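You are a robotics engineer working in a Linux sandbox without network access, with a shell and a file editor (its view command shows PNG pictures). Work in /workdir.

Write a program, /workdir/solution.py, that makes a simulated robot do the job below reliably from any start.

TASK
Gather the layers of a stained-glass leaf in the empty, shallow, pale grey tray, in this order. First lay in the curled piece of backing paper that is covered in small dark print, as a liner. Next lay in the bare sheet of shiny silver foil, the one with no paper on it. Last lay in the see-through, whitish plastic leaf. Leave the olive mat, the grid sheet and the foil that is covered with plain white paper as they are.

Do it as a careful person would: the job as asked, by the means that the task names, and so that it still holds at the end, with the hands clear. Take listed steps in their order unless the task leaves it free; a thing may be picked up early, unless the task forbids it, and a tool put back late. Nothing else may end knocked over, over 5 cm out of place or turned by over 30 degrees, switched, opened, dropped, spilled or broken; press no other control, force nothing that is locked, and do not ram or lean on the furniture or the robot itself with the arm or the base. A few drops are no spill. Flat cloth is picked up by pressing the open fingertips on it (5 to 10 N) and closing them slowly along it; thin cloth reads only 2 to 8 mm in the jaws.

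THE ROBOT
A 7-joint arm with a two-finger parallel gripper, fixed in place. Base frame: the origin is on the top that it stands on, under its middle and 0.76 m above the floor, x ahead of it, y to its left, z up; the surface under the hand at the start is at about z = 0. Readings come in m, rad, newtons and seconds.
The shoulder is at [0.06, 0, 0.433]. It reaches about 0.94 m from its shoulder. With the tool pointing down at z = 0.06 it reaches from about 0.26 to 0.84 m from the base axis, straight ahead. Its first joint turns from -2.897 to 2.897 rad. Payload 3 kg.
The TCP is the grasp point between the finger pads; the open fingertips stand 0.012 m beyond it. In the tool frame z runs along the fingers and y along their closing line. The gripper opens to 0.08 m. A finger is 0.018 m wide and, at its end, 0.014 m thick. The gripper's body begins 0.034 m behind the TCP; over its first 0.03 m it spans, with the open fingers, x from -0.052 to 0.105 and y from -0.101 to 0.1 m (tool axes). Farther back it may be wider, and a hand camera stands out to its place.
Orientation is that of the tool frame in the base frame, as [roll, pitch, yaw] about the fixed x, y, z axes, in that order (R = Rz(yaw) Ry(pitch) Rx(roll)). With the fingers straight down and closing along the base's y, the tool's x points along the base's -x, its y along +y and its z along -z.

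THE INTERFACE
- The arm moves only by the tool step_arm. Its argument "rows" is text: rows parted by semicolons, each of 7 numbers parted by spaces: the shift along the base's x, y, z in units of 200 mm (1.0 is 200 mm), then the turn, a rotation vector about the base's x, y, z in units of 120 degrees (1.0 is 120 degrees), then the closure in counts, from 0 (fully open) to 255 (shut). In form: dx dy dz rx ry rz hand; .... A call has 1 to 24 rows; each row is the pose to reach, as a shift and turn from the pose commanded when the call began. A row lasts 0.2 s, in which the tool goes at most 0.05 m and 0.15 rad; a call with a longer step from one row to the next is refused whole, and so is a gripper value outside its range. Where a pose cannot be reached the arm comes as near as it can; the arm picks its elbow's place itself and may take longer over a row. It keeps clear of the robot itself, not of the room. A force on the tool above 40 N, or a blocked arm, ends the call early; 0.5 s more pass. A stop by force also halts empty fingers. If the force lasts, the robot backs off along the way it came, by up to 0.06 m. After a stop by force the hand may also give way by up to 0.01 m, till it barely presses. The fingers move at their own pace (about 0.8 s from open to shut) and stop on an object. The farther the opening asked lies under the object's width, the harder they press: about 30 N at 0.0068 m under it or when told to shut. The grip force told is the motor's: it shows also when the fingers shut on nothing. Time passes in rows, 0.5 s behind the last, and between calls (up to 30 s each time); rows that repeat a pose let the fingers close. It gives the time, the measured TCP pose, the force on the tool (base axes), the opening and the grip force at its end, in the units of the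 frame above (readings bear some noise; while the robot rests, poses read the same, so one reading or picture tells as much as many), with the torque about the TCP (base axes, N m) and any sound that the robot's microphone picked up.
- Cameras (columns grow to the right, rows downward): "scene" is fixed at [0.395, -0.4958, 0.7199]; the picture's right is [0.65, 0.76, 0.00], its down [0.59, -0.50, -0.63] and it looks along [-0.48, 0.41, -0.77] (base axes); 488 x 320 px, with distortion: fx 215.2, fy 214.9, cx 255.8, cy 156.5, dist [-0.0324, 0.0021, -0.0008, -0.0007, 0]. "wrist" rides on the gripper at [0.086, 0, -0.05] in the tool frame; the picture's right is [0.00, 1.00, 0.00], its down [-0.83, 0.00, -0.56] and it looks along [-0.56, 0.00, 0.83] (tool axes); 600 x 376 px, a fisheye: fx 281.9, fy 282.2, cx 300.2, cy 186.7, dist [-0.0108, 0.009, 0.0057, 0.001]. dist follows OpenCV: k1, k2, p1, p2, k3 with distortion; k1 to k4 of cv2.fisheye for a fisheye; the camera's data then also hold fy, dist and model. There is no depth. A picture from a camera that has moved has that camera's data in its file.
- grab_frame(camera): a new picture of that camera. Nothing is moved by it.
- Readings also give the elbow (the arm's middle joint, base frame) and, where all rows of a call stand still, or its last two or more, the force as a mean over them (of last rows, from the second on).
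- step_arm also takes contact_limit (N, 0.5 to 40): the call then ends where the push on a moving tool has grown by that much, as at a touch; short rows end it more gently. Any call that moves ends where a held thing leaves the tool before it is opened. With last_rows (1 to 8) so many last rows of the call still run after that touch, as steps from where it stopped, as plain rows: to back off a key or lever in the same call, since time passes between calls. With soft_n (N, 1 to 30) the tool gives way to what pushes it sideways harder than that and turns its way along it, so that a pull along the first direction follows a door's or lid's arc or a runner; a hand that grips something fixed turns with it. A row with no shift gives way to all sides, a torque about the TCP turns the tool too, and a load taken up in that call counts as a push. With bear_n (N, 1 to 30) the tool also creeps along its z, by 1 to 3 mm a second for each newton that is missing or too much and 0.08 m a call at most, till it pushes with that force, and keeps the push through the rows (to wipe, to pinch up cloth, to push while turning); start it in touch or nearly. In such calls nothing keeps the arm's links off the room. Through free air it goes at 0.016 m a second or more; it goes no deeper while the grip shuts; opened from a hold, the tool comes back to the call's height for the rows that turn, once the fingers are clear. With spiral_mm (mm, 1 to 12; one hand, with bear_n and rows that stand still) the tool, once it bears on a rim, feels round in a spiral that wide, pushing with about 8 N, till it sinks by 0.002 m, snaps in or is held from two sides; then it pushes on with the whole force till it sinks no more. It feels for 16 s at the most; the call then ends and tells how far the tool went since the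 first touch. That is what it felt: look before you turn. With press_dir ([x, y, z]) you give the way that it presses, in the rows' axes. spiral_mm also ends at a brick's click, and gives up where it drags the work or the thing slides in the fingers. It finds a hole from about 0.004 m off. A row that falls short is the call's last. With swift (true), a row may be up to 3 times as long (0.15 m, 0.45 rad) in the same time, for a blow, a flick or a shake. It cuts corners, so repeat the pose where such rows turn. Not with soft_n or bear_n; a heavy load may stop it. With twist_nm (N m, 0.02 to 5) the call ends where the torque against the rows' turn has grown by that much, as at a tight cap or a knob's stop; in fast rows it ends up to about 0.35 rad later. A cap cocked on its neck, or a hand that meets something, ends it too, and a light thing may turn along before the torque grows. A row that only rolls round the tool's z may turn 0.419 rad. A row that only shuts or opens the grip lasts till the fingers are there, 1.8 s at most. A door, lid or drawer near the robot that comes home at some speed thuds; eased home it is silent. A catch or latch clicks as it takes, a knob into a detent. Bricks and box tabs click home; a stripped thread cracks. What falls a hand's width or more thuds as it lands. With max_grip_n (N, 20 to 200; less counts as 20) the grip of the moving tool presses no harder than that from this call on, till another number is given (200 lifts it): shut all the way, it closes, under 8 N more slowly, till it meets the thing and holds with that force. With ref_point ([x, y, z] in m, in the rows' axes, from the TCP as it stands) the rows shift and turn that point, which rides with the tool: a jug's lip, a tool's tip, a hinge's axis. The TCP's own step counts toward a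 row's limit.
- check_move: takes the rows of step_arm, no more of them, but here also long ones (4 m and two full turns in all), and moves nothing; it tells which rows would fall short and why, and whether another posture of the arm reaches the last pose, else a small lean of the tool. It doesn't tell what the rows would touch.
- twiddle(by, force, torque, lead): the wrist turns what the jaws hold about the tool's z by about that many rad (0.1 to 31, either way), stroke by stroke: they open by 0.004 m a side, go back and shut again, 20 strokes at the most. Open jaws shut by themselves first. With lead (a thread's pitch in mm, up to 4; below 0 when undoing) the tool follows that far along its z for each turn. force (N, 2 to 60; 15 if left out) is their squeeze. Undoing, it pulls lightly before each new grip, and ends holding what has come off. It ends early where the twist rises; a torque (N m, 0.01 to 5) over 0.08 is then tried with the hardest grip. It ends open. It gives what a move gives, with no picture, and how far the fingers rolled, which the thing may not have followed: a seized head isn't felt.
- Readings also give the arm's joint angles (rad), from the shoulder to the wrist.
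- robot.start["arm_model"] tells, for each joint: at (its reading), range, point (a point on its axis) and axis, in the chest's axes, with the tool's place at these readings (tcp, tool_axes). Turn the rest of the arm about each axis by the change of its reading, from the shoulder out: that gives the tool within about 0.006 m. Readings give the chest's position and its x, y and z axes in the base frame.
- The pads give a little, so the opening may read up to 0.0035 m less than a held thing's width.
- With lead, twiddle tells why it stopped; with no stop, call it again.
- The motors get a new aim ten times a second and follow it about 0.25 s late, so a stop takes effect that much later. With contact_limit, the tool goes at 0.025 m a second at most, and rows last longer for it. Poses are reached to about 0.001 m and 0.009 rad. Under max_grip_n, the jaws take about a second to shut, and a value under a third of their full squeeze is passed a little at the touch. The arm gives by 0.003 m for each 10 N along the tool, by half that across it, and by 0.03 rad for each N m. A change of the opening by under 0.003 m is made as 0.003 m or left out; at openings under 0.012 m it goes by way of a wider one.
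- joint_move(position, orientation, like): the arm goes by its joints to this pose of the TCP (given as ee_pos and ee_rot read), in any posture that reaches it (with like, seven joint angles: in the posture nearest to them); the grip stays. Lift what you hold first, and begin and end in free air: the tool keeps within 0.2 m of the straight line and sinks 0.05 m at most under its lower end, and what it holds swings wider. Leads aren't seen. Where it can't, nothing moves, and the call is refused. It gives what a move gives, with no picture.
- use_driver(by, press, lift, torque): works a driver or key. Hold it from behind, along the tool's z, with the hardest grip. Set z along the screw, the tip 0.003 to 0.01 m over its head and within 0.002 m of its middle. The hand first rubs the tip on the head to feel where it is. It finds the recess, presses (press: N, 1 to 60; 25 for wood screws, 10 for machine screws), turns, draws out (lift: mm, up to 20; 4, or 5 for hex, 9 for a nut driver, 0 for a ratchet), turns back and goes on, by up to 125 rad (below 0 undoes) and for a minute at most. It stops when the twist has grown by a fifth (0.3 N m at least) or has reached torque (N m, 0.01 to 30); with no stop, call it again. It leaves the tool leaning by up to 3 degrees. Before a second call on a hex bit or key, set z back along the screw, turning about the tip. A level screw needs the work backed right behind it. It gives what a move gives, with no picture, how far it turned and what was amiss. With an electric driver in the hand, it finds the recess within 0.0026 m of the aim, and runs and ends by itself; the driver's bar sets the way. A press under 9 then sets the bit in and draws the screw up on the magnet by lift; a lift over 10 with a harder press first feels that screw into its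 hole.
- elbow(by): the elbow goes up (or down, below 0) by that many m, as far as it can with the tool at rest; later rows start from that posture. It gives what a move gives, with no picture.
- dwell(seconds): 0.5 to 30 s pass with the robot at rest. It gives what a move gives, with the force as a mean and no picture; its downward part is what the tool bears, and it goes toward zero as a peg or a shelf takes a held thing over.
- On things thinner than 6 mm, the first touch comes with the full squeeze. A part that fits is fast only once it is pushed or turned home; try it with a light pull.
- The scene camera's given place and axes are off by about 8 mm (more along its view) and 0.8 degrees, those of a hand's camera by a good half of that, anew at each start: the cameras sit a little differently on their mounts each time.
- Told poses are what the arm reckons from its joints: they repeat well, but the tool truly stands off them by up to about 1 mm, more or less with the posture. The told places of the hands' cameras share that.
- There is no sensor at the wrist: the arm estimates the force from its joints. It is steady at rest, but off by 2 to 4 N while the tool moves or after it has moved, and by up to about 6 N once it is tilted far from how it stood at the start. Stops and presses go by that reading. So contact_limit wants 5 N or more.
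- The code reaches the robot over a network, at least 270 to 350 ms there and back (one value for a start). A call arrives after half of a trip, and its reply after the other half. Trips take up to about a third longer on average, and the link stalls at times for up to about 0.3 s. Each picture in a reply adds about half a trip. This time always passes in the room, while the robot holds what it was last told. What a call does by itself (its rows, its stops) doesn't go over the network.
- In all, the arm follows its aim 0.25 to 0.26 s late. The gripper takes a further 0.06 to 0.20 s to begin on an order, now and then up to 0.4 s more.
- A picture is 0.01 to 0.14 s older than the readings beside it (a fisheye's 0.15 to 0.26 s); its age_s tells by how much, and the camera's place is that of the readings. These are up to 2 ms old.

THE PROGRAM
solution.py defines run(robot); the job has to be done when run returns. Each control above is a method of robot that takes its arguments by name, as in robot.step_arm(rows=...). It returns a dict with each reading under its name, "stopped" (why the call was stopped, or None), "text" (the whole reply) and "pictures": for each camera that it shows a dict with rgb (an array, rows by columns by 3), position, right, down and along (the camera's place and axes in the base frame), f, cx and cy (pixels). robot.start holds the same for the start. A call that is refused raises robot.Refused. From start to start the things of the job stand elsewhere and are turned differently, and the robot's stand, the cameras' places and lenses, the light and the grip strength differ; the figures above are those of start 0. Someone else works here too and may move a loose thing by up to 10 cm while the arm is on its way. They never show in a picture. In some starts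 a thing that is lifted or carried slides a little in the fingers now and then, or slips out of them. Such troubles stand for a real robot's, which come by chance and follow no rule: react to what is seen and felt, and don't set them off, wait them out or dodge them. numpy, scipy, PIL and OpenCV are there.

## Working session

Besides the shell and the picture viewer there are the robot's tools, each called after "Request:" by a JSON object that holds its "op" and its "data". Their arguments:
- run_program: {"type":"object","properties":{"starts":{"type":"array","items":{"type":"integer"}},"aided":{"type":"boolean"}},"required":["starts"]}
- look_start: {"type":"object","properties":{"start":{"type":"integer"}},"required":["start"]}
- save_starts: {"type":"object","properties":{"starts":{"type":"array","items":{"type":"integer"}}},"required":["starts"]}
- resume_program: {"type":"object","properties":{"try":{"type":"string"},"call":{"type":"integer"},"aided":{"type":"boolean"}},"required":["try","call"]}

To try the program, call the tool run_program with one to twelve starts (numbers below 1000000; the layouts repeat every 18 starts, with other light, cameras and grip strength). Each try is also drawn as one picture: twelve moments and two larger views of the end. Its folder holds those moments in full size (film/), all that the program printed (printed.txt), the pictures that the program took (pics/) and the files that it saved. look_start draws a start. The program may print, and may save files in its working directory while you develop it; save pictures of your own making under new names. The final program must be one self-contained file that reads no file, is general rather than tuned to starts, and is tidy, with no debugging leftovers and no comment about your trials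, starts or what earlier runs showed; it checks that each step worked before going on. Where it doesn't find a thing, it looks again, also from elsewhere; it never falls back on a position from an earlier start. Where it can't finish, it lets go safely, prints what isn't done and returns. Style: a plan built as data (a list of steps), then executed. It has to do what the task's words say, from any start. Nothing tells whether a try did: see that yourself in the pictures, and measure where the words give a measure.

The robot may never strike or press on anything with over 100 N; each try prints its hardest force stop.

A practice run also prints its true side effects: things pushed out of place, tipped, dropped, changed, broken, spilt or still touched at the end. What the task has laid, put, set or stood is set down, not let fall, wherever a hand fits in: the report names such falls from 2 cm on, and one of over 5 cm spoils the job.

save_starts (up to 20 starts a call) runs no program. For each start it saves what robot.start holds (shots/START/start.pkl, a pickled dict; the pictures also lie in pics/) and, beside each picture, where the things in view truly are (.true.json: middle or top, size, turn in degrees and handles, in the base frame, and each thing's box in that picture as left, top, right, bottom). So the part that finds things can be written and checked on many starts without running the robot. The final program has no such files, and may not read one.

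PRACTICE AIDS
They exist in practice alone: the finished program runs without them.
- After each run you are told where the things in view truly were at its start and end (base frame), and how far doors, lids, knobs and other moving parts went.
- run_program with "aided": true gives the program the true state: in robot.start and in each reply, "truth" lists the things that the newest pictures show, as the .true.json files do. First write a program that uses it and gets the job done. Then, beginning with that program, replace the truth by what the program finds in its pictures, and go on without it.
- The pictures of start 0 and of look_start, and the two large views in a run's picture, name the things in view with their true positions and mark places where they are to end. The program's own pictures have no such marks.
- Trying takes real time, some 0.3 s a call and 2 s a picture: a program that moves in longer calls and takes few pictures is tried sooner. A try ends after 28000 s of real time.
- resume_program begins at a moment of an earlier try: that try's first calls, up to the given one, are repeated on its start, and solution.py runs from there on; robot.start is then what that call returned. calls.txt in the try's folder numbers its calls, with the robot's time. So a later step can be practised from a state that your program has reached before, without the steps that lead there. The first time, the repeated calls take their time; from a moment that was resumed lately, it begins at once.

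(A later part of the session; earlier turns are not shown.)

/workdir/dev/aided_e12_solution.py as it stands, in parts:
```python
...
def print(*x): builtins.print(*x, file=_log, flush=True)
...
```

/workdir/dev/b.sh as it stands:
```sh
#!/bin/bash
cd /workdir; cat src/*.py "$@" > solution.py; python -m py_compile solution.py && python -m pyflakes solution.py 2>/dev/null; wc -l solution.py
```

View /workdir/runs/067_start312/film.png

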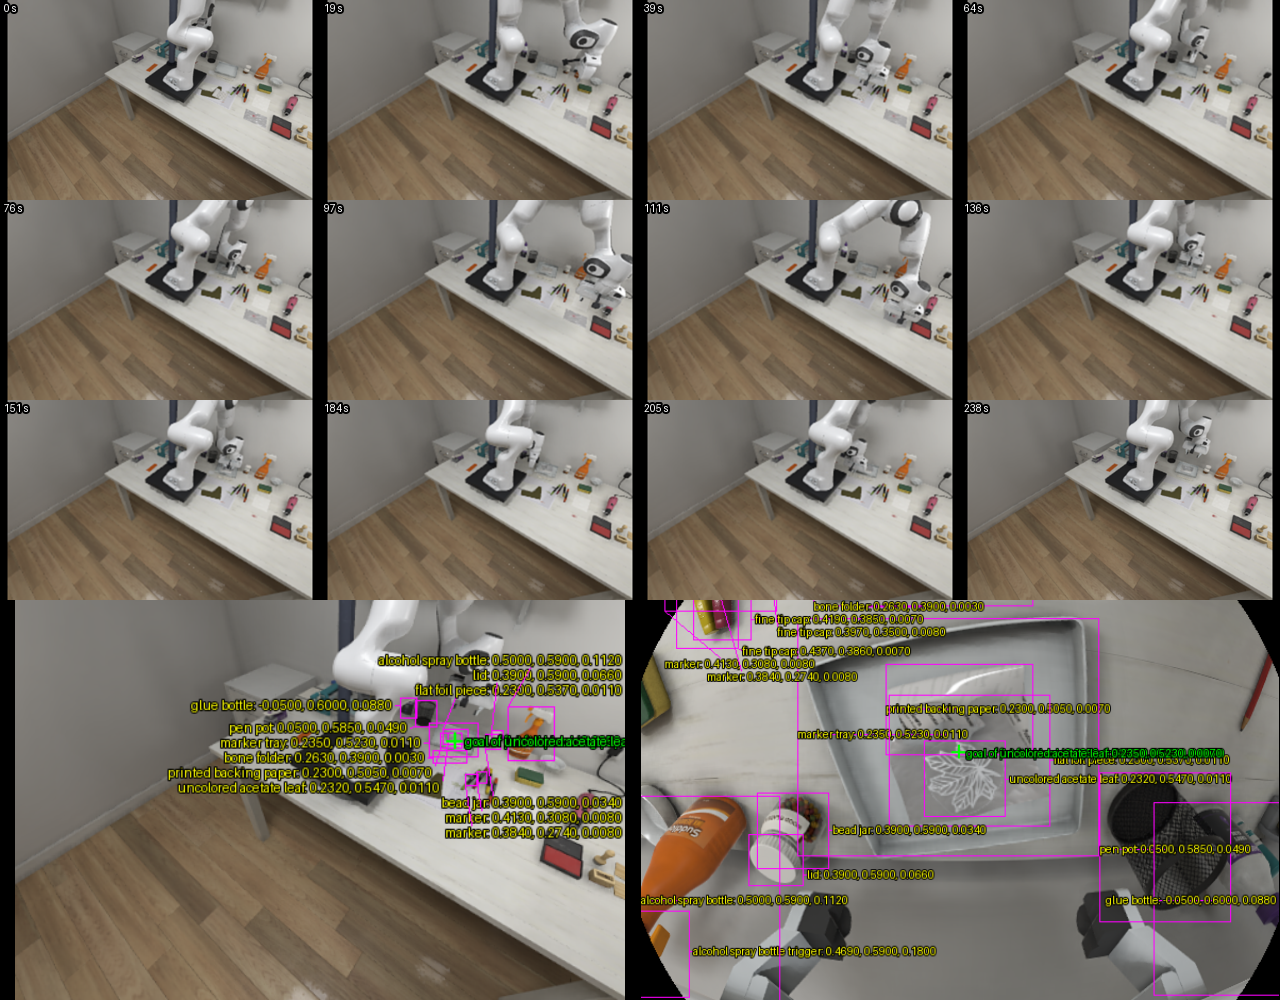

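```bash
cd /workdir; sed -n 57,92p runs/067_start312/log.txt | cut -c1-260; for s in 309 313 314; do echo $s; sed -n '/pick up the foil/,/carry the foil/p' runs/067_start$s/log.txt | cut -c1-220; done
```

```text
== pick up the foil
  #49 t104 p[580.0,99.6,60.5] y94 r+0.0 F[-0.8,0.4,1.2] w70.0 g0.0 max_grip_n   flat  c[580,100,0] top0 o1.0 [[514,45,0],[653,55,0],[646,155,0],[507,145,0]]
  #50 t107 p[580.2,99.8,15.1] y94 r+0.1 F[-2.8,0.0,1.3] w70.0 g0.1 contact_limit   flat  c[580,100,0] top0 o1.0 [[514,45,0],[653,55,0],[646,155,0],[507,145,0]]
  #51 t109 p[580.8,99.9,13.1] y94 r+0.0 F[-2.8,-0.1,3.3] w70.0 g0.1   flat  c[580,100,0] top0 o1.0 [[514,45,0],[654,55,0],[647,155,0],[507,145,0]]
  #52 t110 p[581.1,100.0,13.1] y94 r+0.0 F[-3.6,0.0,9.3] w70.0 g0.0   flat  c[581,100,0] top0 o1.0 [[514,45,0],[654,55,0],[647,155,0],[507,145,0]]
  #53 t114 p[581.0,99.8,13.1] y94 r+0.0 F[-1.2,-0.7,8.1] w30.0 g0.5   flat  c[581,101,5] top33 o0.82 [[534,47,6],[633,52,3],[635,152,0],[527,146,2]]
  #54 t116 p[580.1,100.3,15.2] y94 r+0.0 F[-1.6,0.1,1.3] w30.0 g0.0   flat  c[580,101,5] top32 o0.87 [[534,45,4],[633,52,0],[635,152,0],[521,143,0]]
  #55 t119 p[579.9,100.2,16.4] y94 r+0.0 F[-1.7,-0.1,2.0] w1.6 g20.1 max_grip_n   flat  c[582,98,6] top22 o0.66 [[566,39,2],[629,58,0],[618,154,12],[527,120,0]]
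  #56 t121 p[580.1,99.9,29.1] y94 r+0.0 F[-1.3,0.4,1.9] w1.6 g19.6   flat  c[583,98,16] top35 o0.64 [[569,38,17],[628,62,0],[619,154,22],[529,119,0]]
  #59 pic x13_pick_foil p[580, 100, 100] w1.6
    find_foil [670, 237] a0 r0.00 | flat  c[582,98,84] top106 o0.61 [[571,39,95],[598,66,56],[616,151,65],[531,120,67]]
== carry the foil to the tray
  #62 pic x14_carry_foil p[234, 508, 100] w1.6
    fit_tray [232, 520] a189 r1.52 | tray[232, 519] 9.0
    fit_tray [232, 520] a9 r1.55 | tray[232, 519] 9.0
== lay the foil in
  #64 t136 p[231.3,541.2,50.7] y99 r+0.1 F[-1.2,1.6,1.3] w1.6 g19.8 contact_limit   flat  c[233,539,34] top56 o0.56 [[228,479,45],[254,508,7],[257,594,11],[180,556,17]]
  #65 t137 p[231.4,540.9,50.0] y99 r+0.1 F[-0.9,1.7,1.0] w1.6 g19.5   flat  c[233,539,33] top56 o0.57 [[228,479,44],[254,508,7],[257,593,11],[180,556,16]]
  #66 pic x15_lay_foil p[231, 541, 50] w1.6
    fit_tray [232, 519] a189 r1.11 | tray[232, 519] 9.0
    fit_tray [232, 519] a9 r1.11 | tray[232, 519] 9.0
  #67 t140 p[231.4,540.8,50.0] y99 r+0.1 F[-0.8,1.7,1.0] w1.6 g19.2   flat  c[233,539,33] top56 o0.57 [[228,479,44],[254,508,7],[257,593,11],[180,556,16]]
  #68 t142 p[231.3,541.1,20.7] y99 r+0.1 F[-0.1,1.3,1.5] w1.6 g19.6 contact_limit   flat  c[233,539,11] top26 o0.62 [[219,482,14],[270,505,5],[266,598,4],[177,553,4]]
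  #69 t143 p[231.3,541.3,19.4] y99 r+0.1 F[-0.1,1.1,4.0] w1.6 g19.8   flat  c[233,539,11] top25 o0.62 [[219,483,12],[270,505,5],[266,599,4],[177,553,5]]
  #70 t145 p[231.6,540.6,18.2] y99 r+0.1 F[0.0,1.2,1.6] w11.6 g0.0   flat  c[232,538,11] top31 o0.64 [[218,478,16],[268,503,5],[267,597,4],[173,555,5]]
== smooth the foil out
  #71 t147 p[231.7,541.5,17.3] y99 r+0.0 F[-0.1,-0.8,10.3] w11.6 g0.0 bear_n   flat  c[233,539,9] top30 o0.63 [[220,481,15],[274,503,5],[265,599,4],[174,558,5]]
  #72 t149 p[231.9,541.6,17.3] y99 r-0.1 F[0.6,-0.1,9.6] w29.8 g0.0 bear_n   flat  c[233,539,10] top30 o0.77 [[212,479,14],[280,506,5],[274,600,4],[166,556,9]]
  #73 t151 p[232.0,542.0,17.3] y99 r+0.0 F[-1.2,0.7,10.0] w49.6 g0.0 bear_n   flat  c[232,540,11] top29 o0.8 [[205,483,21],[284,509,10],[277,602,9],[162,554,17]]
== see the foil lie in the tray
  #74 t153 p[231.5,540.2,26.7] y99 r+0.0 F[0.5,-0.2,0.9] w50.0 g0.1   flat  c[231,538,11] top29 o0.82 [[208,476,15],[284,508,4],[272,601,7],[161,553,12]]
  #75 t154 p[230.9,540.2,69.8] y99 r+0.0 F[-0.4,0.3,2.1] w50.0 g0.0   flat  c[231,538,11] top29 o0.81 [[208,476,15],[284,508,4],[272,601,7],[161,553,12]]
  #79 pic x16_see_foil p[232, 508, 170] w80.0
    fit_tray [233, 519] a9 r2.02 | tray[232, 519] 9.0
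    find_foil_in_tray [228, 548] a189 r2.59 | flat  c[231,538,11] top29 o0.81 [[208,476,15],[284,508,4],[272,601,7],[161,553,12]]
== find the plastic leaf
309
== pick up the foil
  #49 t104 p[579.9,100.5,60.6] y94 r-0.0 F[0.2,0.1,0.8] w69.5 g0.0 max_grip_n   flat  c[580,100,0] top0 o1.0 [[514,45,0],[653,55,0],[646,155,0],[507,145,0]]
  #50 t106 p[580.4,100.7,15.6] y94 r-0.0 F[0.9,-1.6,-0.6] w69.5 g0.1 contact_limit   flat  c[580,100,0] top0 o1.0 [[514,45,0],[653,55,0],[646,155,0],[507,145,0]]
  #51 t108 p[580.2,100.8,13.3] y94 r-0.0 F[-0.6,-0.7,0.2] w69.5 g0.1   flat  c[580,100,0] top0 o1.0 [[514,45,0],[653,55,0],[646,155,0],[507,145,0]]
  #52 t110 p[580.9,100.7,13.4] y94 r-0.0 F[-1.0,-1.6,4.2] w69.5 g0.5   flat  c[580,100,0] top0 o1.0 [[514,45,0],[654,55,0],[647,155,0],[507,145,0]]
  #53 t115 p[581.2,100.4,13.4] y94 r-0.0 F[0.3,-1.0,3.3] w30.2 g0.2   flat  c[581,100,3] top23 o0.86 [[534,47,0],[634,53,0],[628,153,0],[527,146,0]]
  #54 t116 p[580.2,100.0,16.8] y94 r+0.0 F[0.5,-0.8,-0.6] w29.9 g0.0   flat  c[578,99,3] top20 o0.96 [[525,43,0],[641,55,0],[632,155,0],[515,143,0]]
  #55 t119 p[580.3,100.0,16.7] y94 r+0.0 F[0.4,-0.8,-0.4] w1.8 g25.0 max_grip_n   flat  c[580,99,4] top24 o0.76 [[537,46,0],[630,53,0],[624,152,0],[530,146,0]]
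  #56 t120 p[580.5,100.2,30.6] y94 r-0.1 F[0.0,-0.2,0.8] w1.8 g25.0   flat  c[580,100,11] top37 o0.74 [[539,47,0],[628,53,0],[621,153,0],[533,146,0]]
  #59 pic x13_pick_foil p[580, 101, 100] w1.8
    find_foil [465, 196] a92 r0.00 | flat  c[580,100,73] top107 o0.63 [[549,48,52],[618,52,51],[612,152,52],[540,147,55]]
== carry the foil to the tray
313
== pick up the foil
  #49 t98 p[580.2,99.3,59.9] y94 r+0.1 F[0.1,-0.9,1.3] w69.7 g0.0 max_grip_n   flat  c[580,100,0] top0 o1.0 [[514,45,0],[653,55,0],[646,155,0],[507,145,0]]
  #50 t101 p[580.4,99.2,14.8] y94 r+0.1 F[-1.1,0.2,1.0] w69.7 g0.2 contact_limit   flat  c[580,100,0] top0 o1.0 [[514,45,0],[653,55,0],[646,155,0],[507,145,0]]
  #51 t103 p[580.4,99.2,13.9] y94 r+0.0 F[-1.4,0.5,5.9] w69.6 g0.0   flat  c[580,100,0] top0 o1.0 [[514,45,0],[653,55,0],[646,155,0],[507,145,0]]
  #52 t104 p[580.4,99.2,13.9] y94 r-0.1 F[-1.6,0.6,8.2] w69.6 g0.1   flat  c[580,100,0] top0 o1.0 [[514,45,0],[653,55,0],[646,155,0],[507,145,0]]
  #53 t119 p[580.3,99.0,13.9] y94 r-0.1 F[-1.9,1.0,7.7] w29.9 g0.2   flat  c[580,100,3] top23 o0.86 [[533,47,0],[633,53,0],[627,153,0],[527,146,0]]
  #54 t120 p[579.6,98.7,15.9] y94 r-0.1 F[-0.3,0.6,-0.1] w29.6 g0.1   flat  c[576,99,3] top21 o0.96 [[523,44,0],[639,55,0],[629,154,0],[514,143,0]]
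  #55 t122 p[579.6,98.7,16.9] y94 r-0.1 F[0.2,0.7,-0.5] w1.7 g15.7 max_grip_n   flat  c[579,99,4] top24 o0.77 [[536,46,0],[630,53,0],[622,152,0],[529,145,0]]
  #56 t124 p[579.7,99.4,29.6] y94 r-0.1 F[0.5,-0.4,-1.1] w1.7 g15.8   flat  c[580,99,11] top37 o0.72 [[539,46,0],[628,53,0],[620,153,0],[531,146,0]]
  #59 pic x13_pick_foil p[580, 99, 100] w1.7
    find_foil [673, 225] a179 r0.00 | flat  c[580,100,74] top107 o0.59 [[548,47,53],[619,55,53],[609,152,51],[542,147,52]]
== carry the foil to the tray
314
== pick up the foil
  #49 t100 p[580.3,100.3,59.5] y94 r+0.0 F[-0.7,-0.3,-0.7] w70.0 g0.0 max_grip_n   flat  c[580,100,0] top0 o1.0 [[514,45,0],[653,55,0],[646,155,0],[507,145,0]]
  #50 t103 p[579.4,99.8,14.4] y94 r+0.0 F[-1.4,-1.9,0.2] w70.0 g0.0 contact_limit   flat  c[580,100,0] top0 o1.0 [[514,45,0],[653,55,0],[646,155,0],[507,145,0]]
  #51 t105 p[580.2,100.2,13.1] y94 r+0.0 F[-2.3,-2.7,5.8] w70.0 g0.6   flat  c[580,100,0] top0 o1.0 [[514,45,0],[654,55,0],[647,155,0],[507,145,0]]
  #52 t106 p[580.2,100.3,13.0] y94 r+0.0 F[-2.0,-3.7,7.6] w70.0 g0.4   flat  c[580,100,0] top0 o1.0 [[514,45,0],[654,55,0],[647,155,0],[507,145,0]]
  #53 t111 p[580.2,100.3,13.0] y94 r+0.0 F[-0.5,-1.5,5.4] w29.1 g0.5   flat  c[580,100,4] top23 o0.85 [[534,47,0],[633,54,0],[627,153,0],[528,147,0]]
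  #54 t113 p[579.2,100.1,15.2] y94 r+0.0 F[-0.7,-0.6,-1.3] w28.6 g0.2   flat  c[576,99,3] top22 o0.93 [[522,46,0],[636,53,0],[630,153,0],[517,146,0]]
  #55 t115 p[579.2,100.1,15.2] y94 r+0.0 F[-0.7,-0.6,-1.2] w1.7 g19.8 max_grip_n   flat  c[580,100,4] top24 o0.76 [[536,47,0],[630,54,0],[623,152,0],[530,146,0]]
  #56 t117 p[579.5,100.1,27.3] y94 r+0.0 F[-0.8,-1.4,-1.6] w1.7 g20.0   flat  c[580,100,13] top37 o0.74 [[539,47,0],[630,55,3],[623,152,9],[532,146,0]]
  #59 pic x13_pick_foil p[579, 100, 100] w1.7
    find_foil [718, 201] a89 r0.00 | flat  c[581,100,82] top109 o0.68 [[545,48,58],[629,55,75],[622,152,83],[540,147,56]]
== carry the foil to the tray
```

View /workdir/runs/067_start312/x16_see_foil.png

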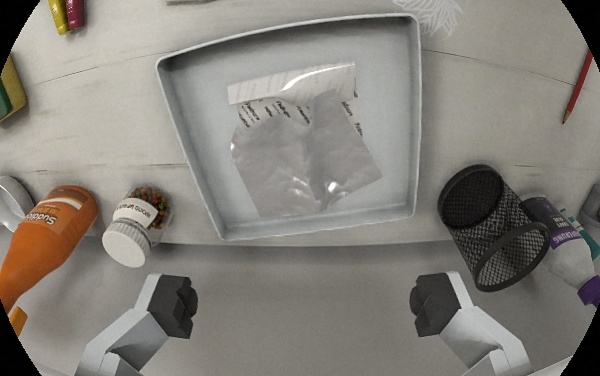

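```bash
cd /workdir; for s in 309 312 314; do echo $s; sed -n '/find the plastic leaf/,/carry the leaf/p' runs/067_start$s/log.txt | cut -c1-200 | grep -v "r0\.[0-9]* |"; done; grep -h "MOVED\|SETBACK\|STOP" runs/067_*/log.txt
```

```text
309
== find the plastic leaf
    find_leaf [134, 402] a0 r2.22 | aceta c[135,402,0] top0 o1.0 [[101,393,0],[145,367,0],[164,410,0],[127,436,0]]
  #83 pic x17_find_leaf p[135, 391, 170] w79.9
    find_leaf [136, 401] a0 r2.22 | aceta c[135,402,0] top0 o1.0 [[101,393,0],[145,367,0],[164,410,0],[127,436,0]]
  #86 pic x18_find_leaf p[135, 390, 110] w79.9
    find_leaf [136, 401] a0 r2.22 | aceta c[135,402,0] top0 o1.0 [[101,393,0],[145,367,0],[164,410,0],[127,436,0]]
== draw the leaf onto bare table
  #87 t167 p[129.2,396.4,60.0] y37 r+0.0 F[-0.5,-0.6,0.4] w40.0 g0.0   aceta c[135,402,0] top0 o1.0 [[101,393,0],[145,367,0],[164,410,0],[127,436,0]]
  #88 t170 p[129.4,396.1,15.1] y37 r-0.1 F[0.8,-0.8,0.6] w15.8 g0.0 contact_limit   aceta c[135,402,0] top0 o1.0 [[101,393,0],[145,367,0],[164,410,0],[127,436,0]]
  #89 t172 p[129.0,396.2,13.5] y37 r-0.0 F[-0.1,-1.9,4.0] w13.0 g0.1   aceta c[135,402,0] top0 o1.0 [[101,393,0],[145,367,0],[164,410,0],[127,436,0]]
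  #90 t173 p[129.1,396.4,13.4] y37 r-0.0 F[-0.9,-3.6,14.1] w13.0 g0.2   aceta c[135,402,0] top0 o1.0 [[101,394,0],[145,368,0],[164,410,0],[127,436,0]]
  #91 t175 p[105.5,378.7,13.7] y37 r-0.0 F[2.6,-0.1,8.3] w13.0 g0.6   aceta c[111,385,0] top0 o1.0 [[78,376,0],[121,350,0],[141,393,0],[103,419,0]]
  #92 t177 p[104.3,377.7,26.5] y37 r-0.1 F[-0.2,-0.8,-0.2] w12.6 g0.0   aceta c[110,384,0] top0 o1.0 [[76,375,0],[120,349,0],[139,392,0],[102,417,0]]
  #93 t178 p[104.6,377.6,69.9] y37 r-0.1 F[-0.1,-1.1,-0.1] w12.6 g0.1   aceta c[110,384,0] top0 o1.0 [[76,375,0],[120,349,0],[139,392,0],[102,417,0]]
  #97 pic x19_draw_leaf p[136, 391, 170] w79.9
    find_leaf [111, 383] a0 r2.22 | aceta c[110,384,0] top0 o1.0 [[76,375,0],[120,349,0],[139,392,0],[102,417,0]]
  #100 pic x20_draw_leaf p[111, 373, 110] w79.9
    find_leaf [111, 383] a0 r2.22 | aceta c[110,384,0] top0 o1.0 [[76,375,0],[120,349,0],[139,392,0],[102,417,0]]
== pick up the leaf
  check every row is in reach
  #102 t188 p[119.0,382.7,59.7] y90 r+0.9 F[0.0,-0.5,0.4] w54.0 g0.2 max_grip_n   aceta c[110,384,0] top0 o1.0 [[76,375,0],[120,349,0],[139,392,0],[102,417,0]]
  #103 t190 p[119.0,382.8,14.9] y90 r+0.9 F[0.1,-0.6,0.4] w54.0 g0.0 contact_limit   aceta c[110,384,0] top0 o1.0 [[76,375,0],[120,349,0],[139,392,0],[102,417,0]]
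  #104 t192 p[119.1,382.9,13.2] y90 r+0.9 F[0.3,-2.3,6.8] w54.0 g0.0   aceta c[110,384,0] top0 o1.0 [[76,375,0],[120,349,0],[139,392,0],[102,417,0]]
  #105 t194 p[119.1,382.9,13.2] y90 r+0.9 F[0.0,-3.3,10.0] w54.0 g0.0   aceta c[110,384,0] top0 o1.0 [[76,375,0],[120,349,0],[139,392,0],[102,417,0]]
  #106 t196 p[133.0,383.3,13.6] y90 r+1.3 F[-1.4,-0.9,3.9] w18.0 g5.5   aceta c[129,385,10] top22 o0.68 [[108,372,0],[132,356,22],[141,393,4],[126,417,6]]
  #107 t197 p[133.8,382.2,19.8] y90 r+1.2 F[-0.5,-0.6,-1.0] w17.6 g4.0  STOP stopped in row 3: the held thing left the tool; the commanded pose is now the measured one aceta c[130,384,14] top28 o0.68 
  #108 t198 p[133.8,382.5,27.0] y90 r+1.2 F[-0.1,-1.1,-1.0] w17.6 g3.0   aceta c[130,384,20] top35 o0.62 [[111,370,2],[134,354,34],[142,392,18],[128,415,12]]
  #109 t199 p[134.2,381.8,64.8] y90 r+0.1 F[-0.1,-1.0,0.3] w17.3 g3.5   aceta c[131,383,58] top73 o0.52 [[119,370,35],[134,353,72],[142,391,56],[130,415,49]]
  #110 t200 p[134.1,381.8,64.5] y90 r+0.1 F[-0.1,-0.8,0.1] w17.3 g3.6   aceta c[131,383,57] top73 o0.52 [[118,369,35],[134,353,71],[142,391,56],[130,415,48]]
  #111 pic x21_pick_leaf p[134, 382, 64] w17.3
== carry the leaf to the tray
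312
== find the plastic leaf
    find_leaf [138, 402] a0 r2.22 | aceta c[135,402,0] top0 o1.0 [[101,393,0],[145,367,0],[164,410,0],[127,436,0]]
  #82 pic x17_find_leaf p[138, 393, 170] w80.0
    find_leaf [135, 402] a0 r2.22 | aceta c[135,402,0] top0 o1.0 [[101,393,0],[145,367,0],[164,410,0],[127,436,0]]
  #85 pic x18_find_leaf p[135, 393, 110] w80.0
    find_leaf [135, 402] a0 r2.22 | aceta c[135,402,0] top0 o1.0 [[101,393,0],[145,367,0],[164,410,0],[127,436,0]]
== draw the leaf onto bare table
  #86 t171 p[128.1,400.5,60.4] y18 r-0.1 F[-0.7,1.4,2.8] w15.0 g0.0   aceta c[135,402,0] top0 o1.0 [[101,393,0],[145,367,0],[164,410,0],[127,436,0]]
  #87 t174 p[127.7,399.8,15.1] y18 r-0.1 F[-0.6,1.3,1.4] w15.0 g0.0 contact_limit   aceta c[135,402,0] top0 o1.0 [[101,393,0],[145,367,0],[164,410,0],[127,436,0]]
  #88 t176 p[127.8,400.8,13.4] y18 r-0.0 F[-1.1,1.6,4.4] w15.2 g0.1   aceta c[135,402,0] top0 o1.0 [[101,393,0],[145,367,0],[164,410,0],[127,436,0]]
  #89 t178 p[128.5,400.4,13.3] y18 r-0.1 F[-1.5,0.0,7.7] w13.6 g0.1   aceta c[134,406,0] top0 o1.0 [[100,398,0],[143,372,0],[163,414,0],[126,440,0]]
  MOVED marker tray 4 call 90 draw_leaf
  #90 t180 p[109.8,394.8,13.4] y18 r-0.0 F[0.4,0.1,7.9] w13.6 g0.1   aceta c[115,401,0] top0 o1.0 [[82,393,0],[125,366,0],[145,408,0],[108,435,0]]
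  #91 t182 p[108.6,394.0,26.7] y18 r-0.1 F[-0.7,0.6,1.8] w13.8 g0.0   aceta c[115,400,0] top0 o1.0 [[81,392,0],[124,366,0],[144,408,0],[107,434,0]]
  #92 t184 p[108.5,392.9,69.0] y18 r+0.0 F[-1.4,0.0,0.6] w13.8 g0.0   aceta c[115,400,0] top0 o1.0 [[81,392,0],[124,366,0],[144,408,0],[107,434,0]]
  #96 pic x19_draw_leaf p[136, 391, 169] w80.0
    find_leaf [115, 399] a0 r2.22 | aceta c[115,400,0] top0 o1.0 [[81,392,0],[124,366,0],[144,408,0],[107,434,0]]
  #99 pic x20_draw_leaf p[115, 388, 110] w80.0
    find_leaf [115, 399] a0 r2.22 | aceta c[115,400,0] top0 o1.0 [[81,392,0],[124,366,0],[144,408,0],[107,434,0]]
== pick up the leaf
  check every row is in reach
  #101 t196 p[122.7,398.4,59.5] y90 r+1.1 F[-1.2,0.4,2.2] w54.0 g0.1 max_grip_n   aceta c[115,400,0] top0 o1.0 [[81,392,0],[124,366,0],[144,408,0],[107,434,0]]
  #102 t198 p[122.0,398.5,15.0] y90 r+1.1 F[0.4,1.7,2.4] w54.0 g0.1 contact_limit   aceta c[115,400,0] top0 o1.0 [[81,392,0],[124,366,0],[144,408,0],[107,434,0]]
  #103 t200 p[122.9,399.2,13.0] y90 r+0.9 F[-1.0,1.0,8.2] w54.0 g0.1   aceta c[115,401,0] top0 o1.0 [[81,392,0],[124,366,0],[144,408,0],[107,434,0]]
  #104 t202 p[122.9,399.2,13.0] y90 r+0.9 F[0.4,0.8,13.6] w54.0 g0.1   aceta c[115,401,0] top0 o1.0 [[81,392,0],[124,366,0],[144,408,0],[107,434,0]]
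  #105 t204 p[138.2,398.8,13.3] y90 r+1.2 F[-2.3,1.1,7.6] w18.6 g5.1   aceta c[135,401,9] top20 o0.66 [[112,389,0],[135,371,20],[146,408,2],[133,433,5]]
  #106 t205 p[138.7,397.9,23.1] y90 r+1.0 F[-0.6,1.6,1.1] w18.0 g2.2  STOP stopped in row 4: the held thing left the tool; the commanded pose is now the measured one aceta c[135,399,17] top29 o0.67 [[
  #107 t206 p[138.6,398.0,26.1] y90 r+1.0 F[-0.9,1.2,1.5] w18.0 g2.2   aceta c[135,399,19] top33 o0.65 [[116,388,1],[137,368,31],[146,408,16],[135,432,14]]
  #108 t207 p[138.3,397.7,65.3] y90 r+0.2 F[-1.6,1.1,2.1] w17.8 g1.8   aceta c[136,399,58] top72 o0.55 [[125,387,34],[137,368,70],[146,407,55],[134,432,52]]
  #109 t208 p[138.2,397.8,65.3] y90 r+0.1 F[-1.7,0.9,2.1] w17.8 g2.4   aceta c[135,399,58] top72 o0.55 [[125,387,34],[137,368,70],[146,407,55],[134,432,52]]
  #110 pic x21_pick_leaf p[138, 398, 65] w17.8
== carry the leaf to the tray
314
== find the plastic leaf
    find_leaf [135, 401] a0 r2.22 | aceta c[135,402,0] top0 o1.0 [[101,393,0],[145,367,0],[164,410,0],[127,436,0]]
  #82 pic x17_find_leaf p[135, 390, 170] w80.1
    find_leaf [136, 401] a0 r2.22 | aceta c[135,402,0] top0 o1.0 [[101,393,0],[145,367,0],[164,410,0],[127,436,0]]
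  #85 pic x18_find_leaf p[135, 391, 110] w80.1
    find_leaf [135, 402] a0 r2.22 | aceta c[135,402,0] top0 o1.0 [[101,393,0],[145,367,0],[164,410,0],[127,436,0]]
== draw the leaf onto bare table
  #86 t163 p[135.0,393.3,60.0] y98 r-0.0 F[-1.8,-1.9,0.3] w14.3 g0.0   aceta c[135,402,0] top0 o1.0 [[101,393,0],[145,367,0],[164,410,0],[127,436,0]]
  #87 t165 p[135.5,393.2,14.6] y98 r-0.0 F[-1.2,-1.0,1.0] w14.3 g0.1 contact_limit   aceta c[135,402,0] top0 o1.0 [[101,393,0],[145,367,0],[164,410,0],[127,436,0]]
  #88 t167 p[135.5,393.3,13.5] y98 r-0.0 F[-1.7,-3.4,9.6] w14.3 g0.2   aceta c[135,402,0] top0 o1.0 [[101,394,0],[145,368,0],[164,410,0],[127,436,0]]
  #89 t168 p[135.5,393.4,13.5] y98 r-0.0 F[-1.7,-3.9,9.1] w14.3 g0.0   aceta c[135,402,0] top0 o1.0 [[102,394,0],[145,368,0],[164,410,0],[127,436,0]]
  #90 t170 p[138.1,379.4,13.2] y98 r-0.0 F[-2.5,0.8,4.6] w14.3 g0.1   aceta c[138,388,0] top0 o1.0 [[104,380,0],[147,354,0],[167,396,0],[129,422,0]]
  #91 t172 p[137.6,378.3,25.6] y98 r-0.0 F[-1.5,-1.3,-0.7] w14.3 g0.1   aceta c[137,388,0] top0 o1.0 [[104,379,0],[147,353,0],[167,396,0],[129,422,0]]
  #92 t174 p[137.8,377.8,70.6] y98 r-0.3 F[-1.1,0.3,-1.5] w14.3 g0.0   aceta c[137,388,0] top0 o1.0 [[104,379,0],[147,353,0],[167,396,0],[129,422,0]]
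  #96 pic x19_draw_leaf p[135, 391, 170] w80.1
    find_leaf [137, 387] a0 r2.22 | aceta c[137,388,0] top0 o1.0 [[104,379,0],[147,353,0],[167,396,0],[129,422,0]]
  #99 pic x20_draw_leaf p[137, 376, 111] w80.1
    find_leaf [137, 387] a0 r2.22 | aceta c[137,388,0] top0 o1.0 [[104,379,0],[147,353,0],[167,396,0],[129,422,0]]
== pick up the leaf
  check every row is in reach
  #101 t183 p[144.2,388.6,60.3] y105 r+1.1 F[-0.6,-1.6,0.0] w53.8 g0.1 max_grip_n   aceta c[137,388,0] top0 o1.0 [[104,379,0],[147,353,0],[167,396,0],[129,422,0]]
  #102 t185 p[144.3,388.9,15.9] y105 r+1.1 F[-1.7,-1.3,0.8] w53.8 g0.0 contact_limit   aceta c[137,388,0] top0 o1.0 [[104,379,0],[147,353,0],[167,396,0],[129,422,0]]
  #103 t187 p[144.5,389.1,13.2] y105 r+1.1 F[-1.9,-0.1,0.7] w53.8 g0.0   aceta c[137,388,0] top0 o1.0 [[104,379,0],[147,353,0],[167,396,0],[129,422,0]]
  #104 t189 p[144.5,389.1,13.1] y105 r+0.9 F[-2.3,-1.6,6.2] w53.5 g0.1   aceta c[137,388,0] top0 o1.0 [[104,379,0],[147,353,0],[167,396,0],[129,422,0]]
  #105 t191 p[159.9,392.9,15.1] y105 r+1.2 F[-2.6,-1.9,2.6] w18.5 g1.5  STOP stopped in row 6: the held thing left the tool; the commanded pose is now the measured one aceta c[157,393,11] top25 o0.75 
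  #106 t192 p[159.6,392.3,28.1] y105 r+1.2 F[-0.5,-0.4,-1.3] w16.2 g0.9   aceta c[158,392,24] top39 o0.63 [[140,387,0],[170,361,28],[166,397,20],[151,424,28]]
  #107 t194 p[160.0,392.1,64.7] y105 r+0.1 F[-0.1,-0.9,-1.8] w16.2 g0.8   aceta c[158,392,59] top75 o0.54 [[148,388,31],[170,360,65],[166,396,57],[150,424,64]]
  #108 t195 p[160.1,392.4,64.5] y105 r+0.1 F[-0.1,-1.0,-1.7] w16.2 g1.1   aceta c[158,392,59] top75 o0.55 [[148,388,31],[170,361,65],[166,397,57],[150,424,63]]
  #109 pic x21_pick_leaf p[160, 392, 64] w16.2
== carry the leaf to the tray
  #68 t140 p[208.8,548.5,20.8] y94 r+0.2 F[-0.4,-1.6,0.8] w1.8 g25.4 contact_limit  STOP stopped in row 6: the force on the tool changed by as much as was asked; the commanded pose now lies on the ro flat  c[209,548,9] top28 o0.76 [[167,496,18],[259,501,5],[252,601,4],[159,594,5]]
  #107 t197 p[133.8,382.2,19.8] y90 r+1.2 F[-0.5,-0.6,-1.0] w17.6 g4.0  STOP stopped in row 3: the held thing left the tool; the commanded pose is now the measured one aceta c[130,384,14] top28 o0.68 [[109,370,0],[134,354,27],[142,392,11],[125,415,8]]
  MOVED marker tray 4 call 90 draw_leaf
  #106 t205 p[138.7,397.9,23.1] y90 r+1.0 F[-0.6,1.6,1.1] w18.0 g2.2  STOP stopped in row 4: the held thing left the tool; the commanded pose is now the measured one aceta c[135,399,17] top29 o0.67 [[114,388,0],[137,368,28],[146,407,13],[133,432,12]]
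  #106 t198 p[157.6,393.3,22.7] y90 r+1.0 F[-0.3,0.0,1.2] w17.9 g1.3  STOP stopped in row 3: the held thing left the tool; the commanded pose is now the measured one aceta c[153,394,17] top30 o0.68 [[134,381,0],[155,363,28],[165,403,14],[150,426,13]]
  #105 t191 p[159.9,392.9,15.1] y105 r+1.2 F[-2.6,-1.9,2.6] w18.5 g1.5  STOP stopped in row 6: the held thing left the tool; the commanded pose is now the measured one aceta c[157,393,11] top25 o0.75 [[132,385,0],[173,363,13],[166,397,7],[153,425,14]]
```

```bash
cd /workdir; dev/b.sh; awk 'length>120' solution.py; python3 -c "import solution; print('ok')"; grep -n "open(\|pickle\|imwrite\|truth" solution.py; cp solution.py sol_068.py
```

```text
1025 solution.py
ok
```

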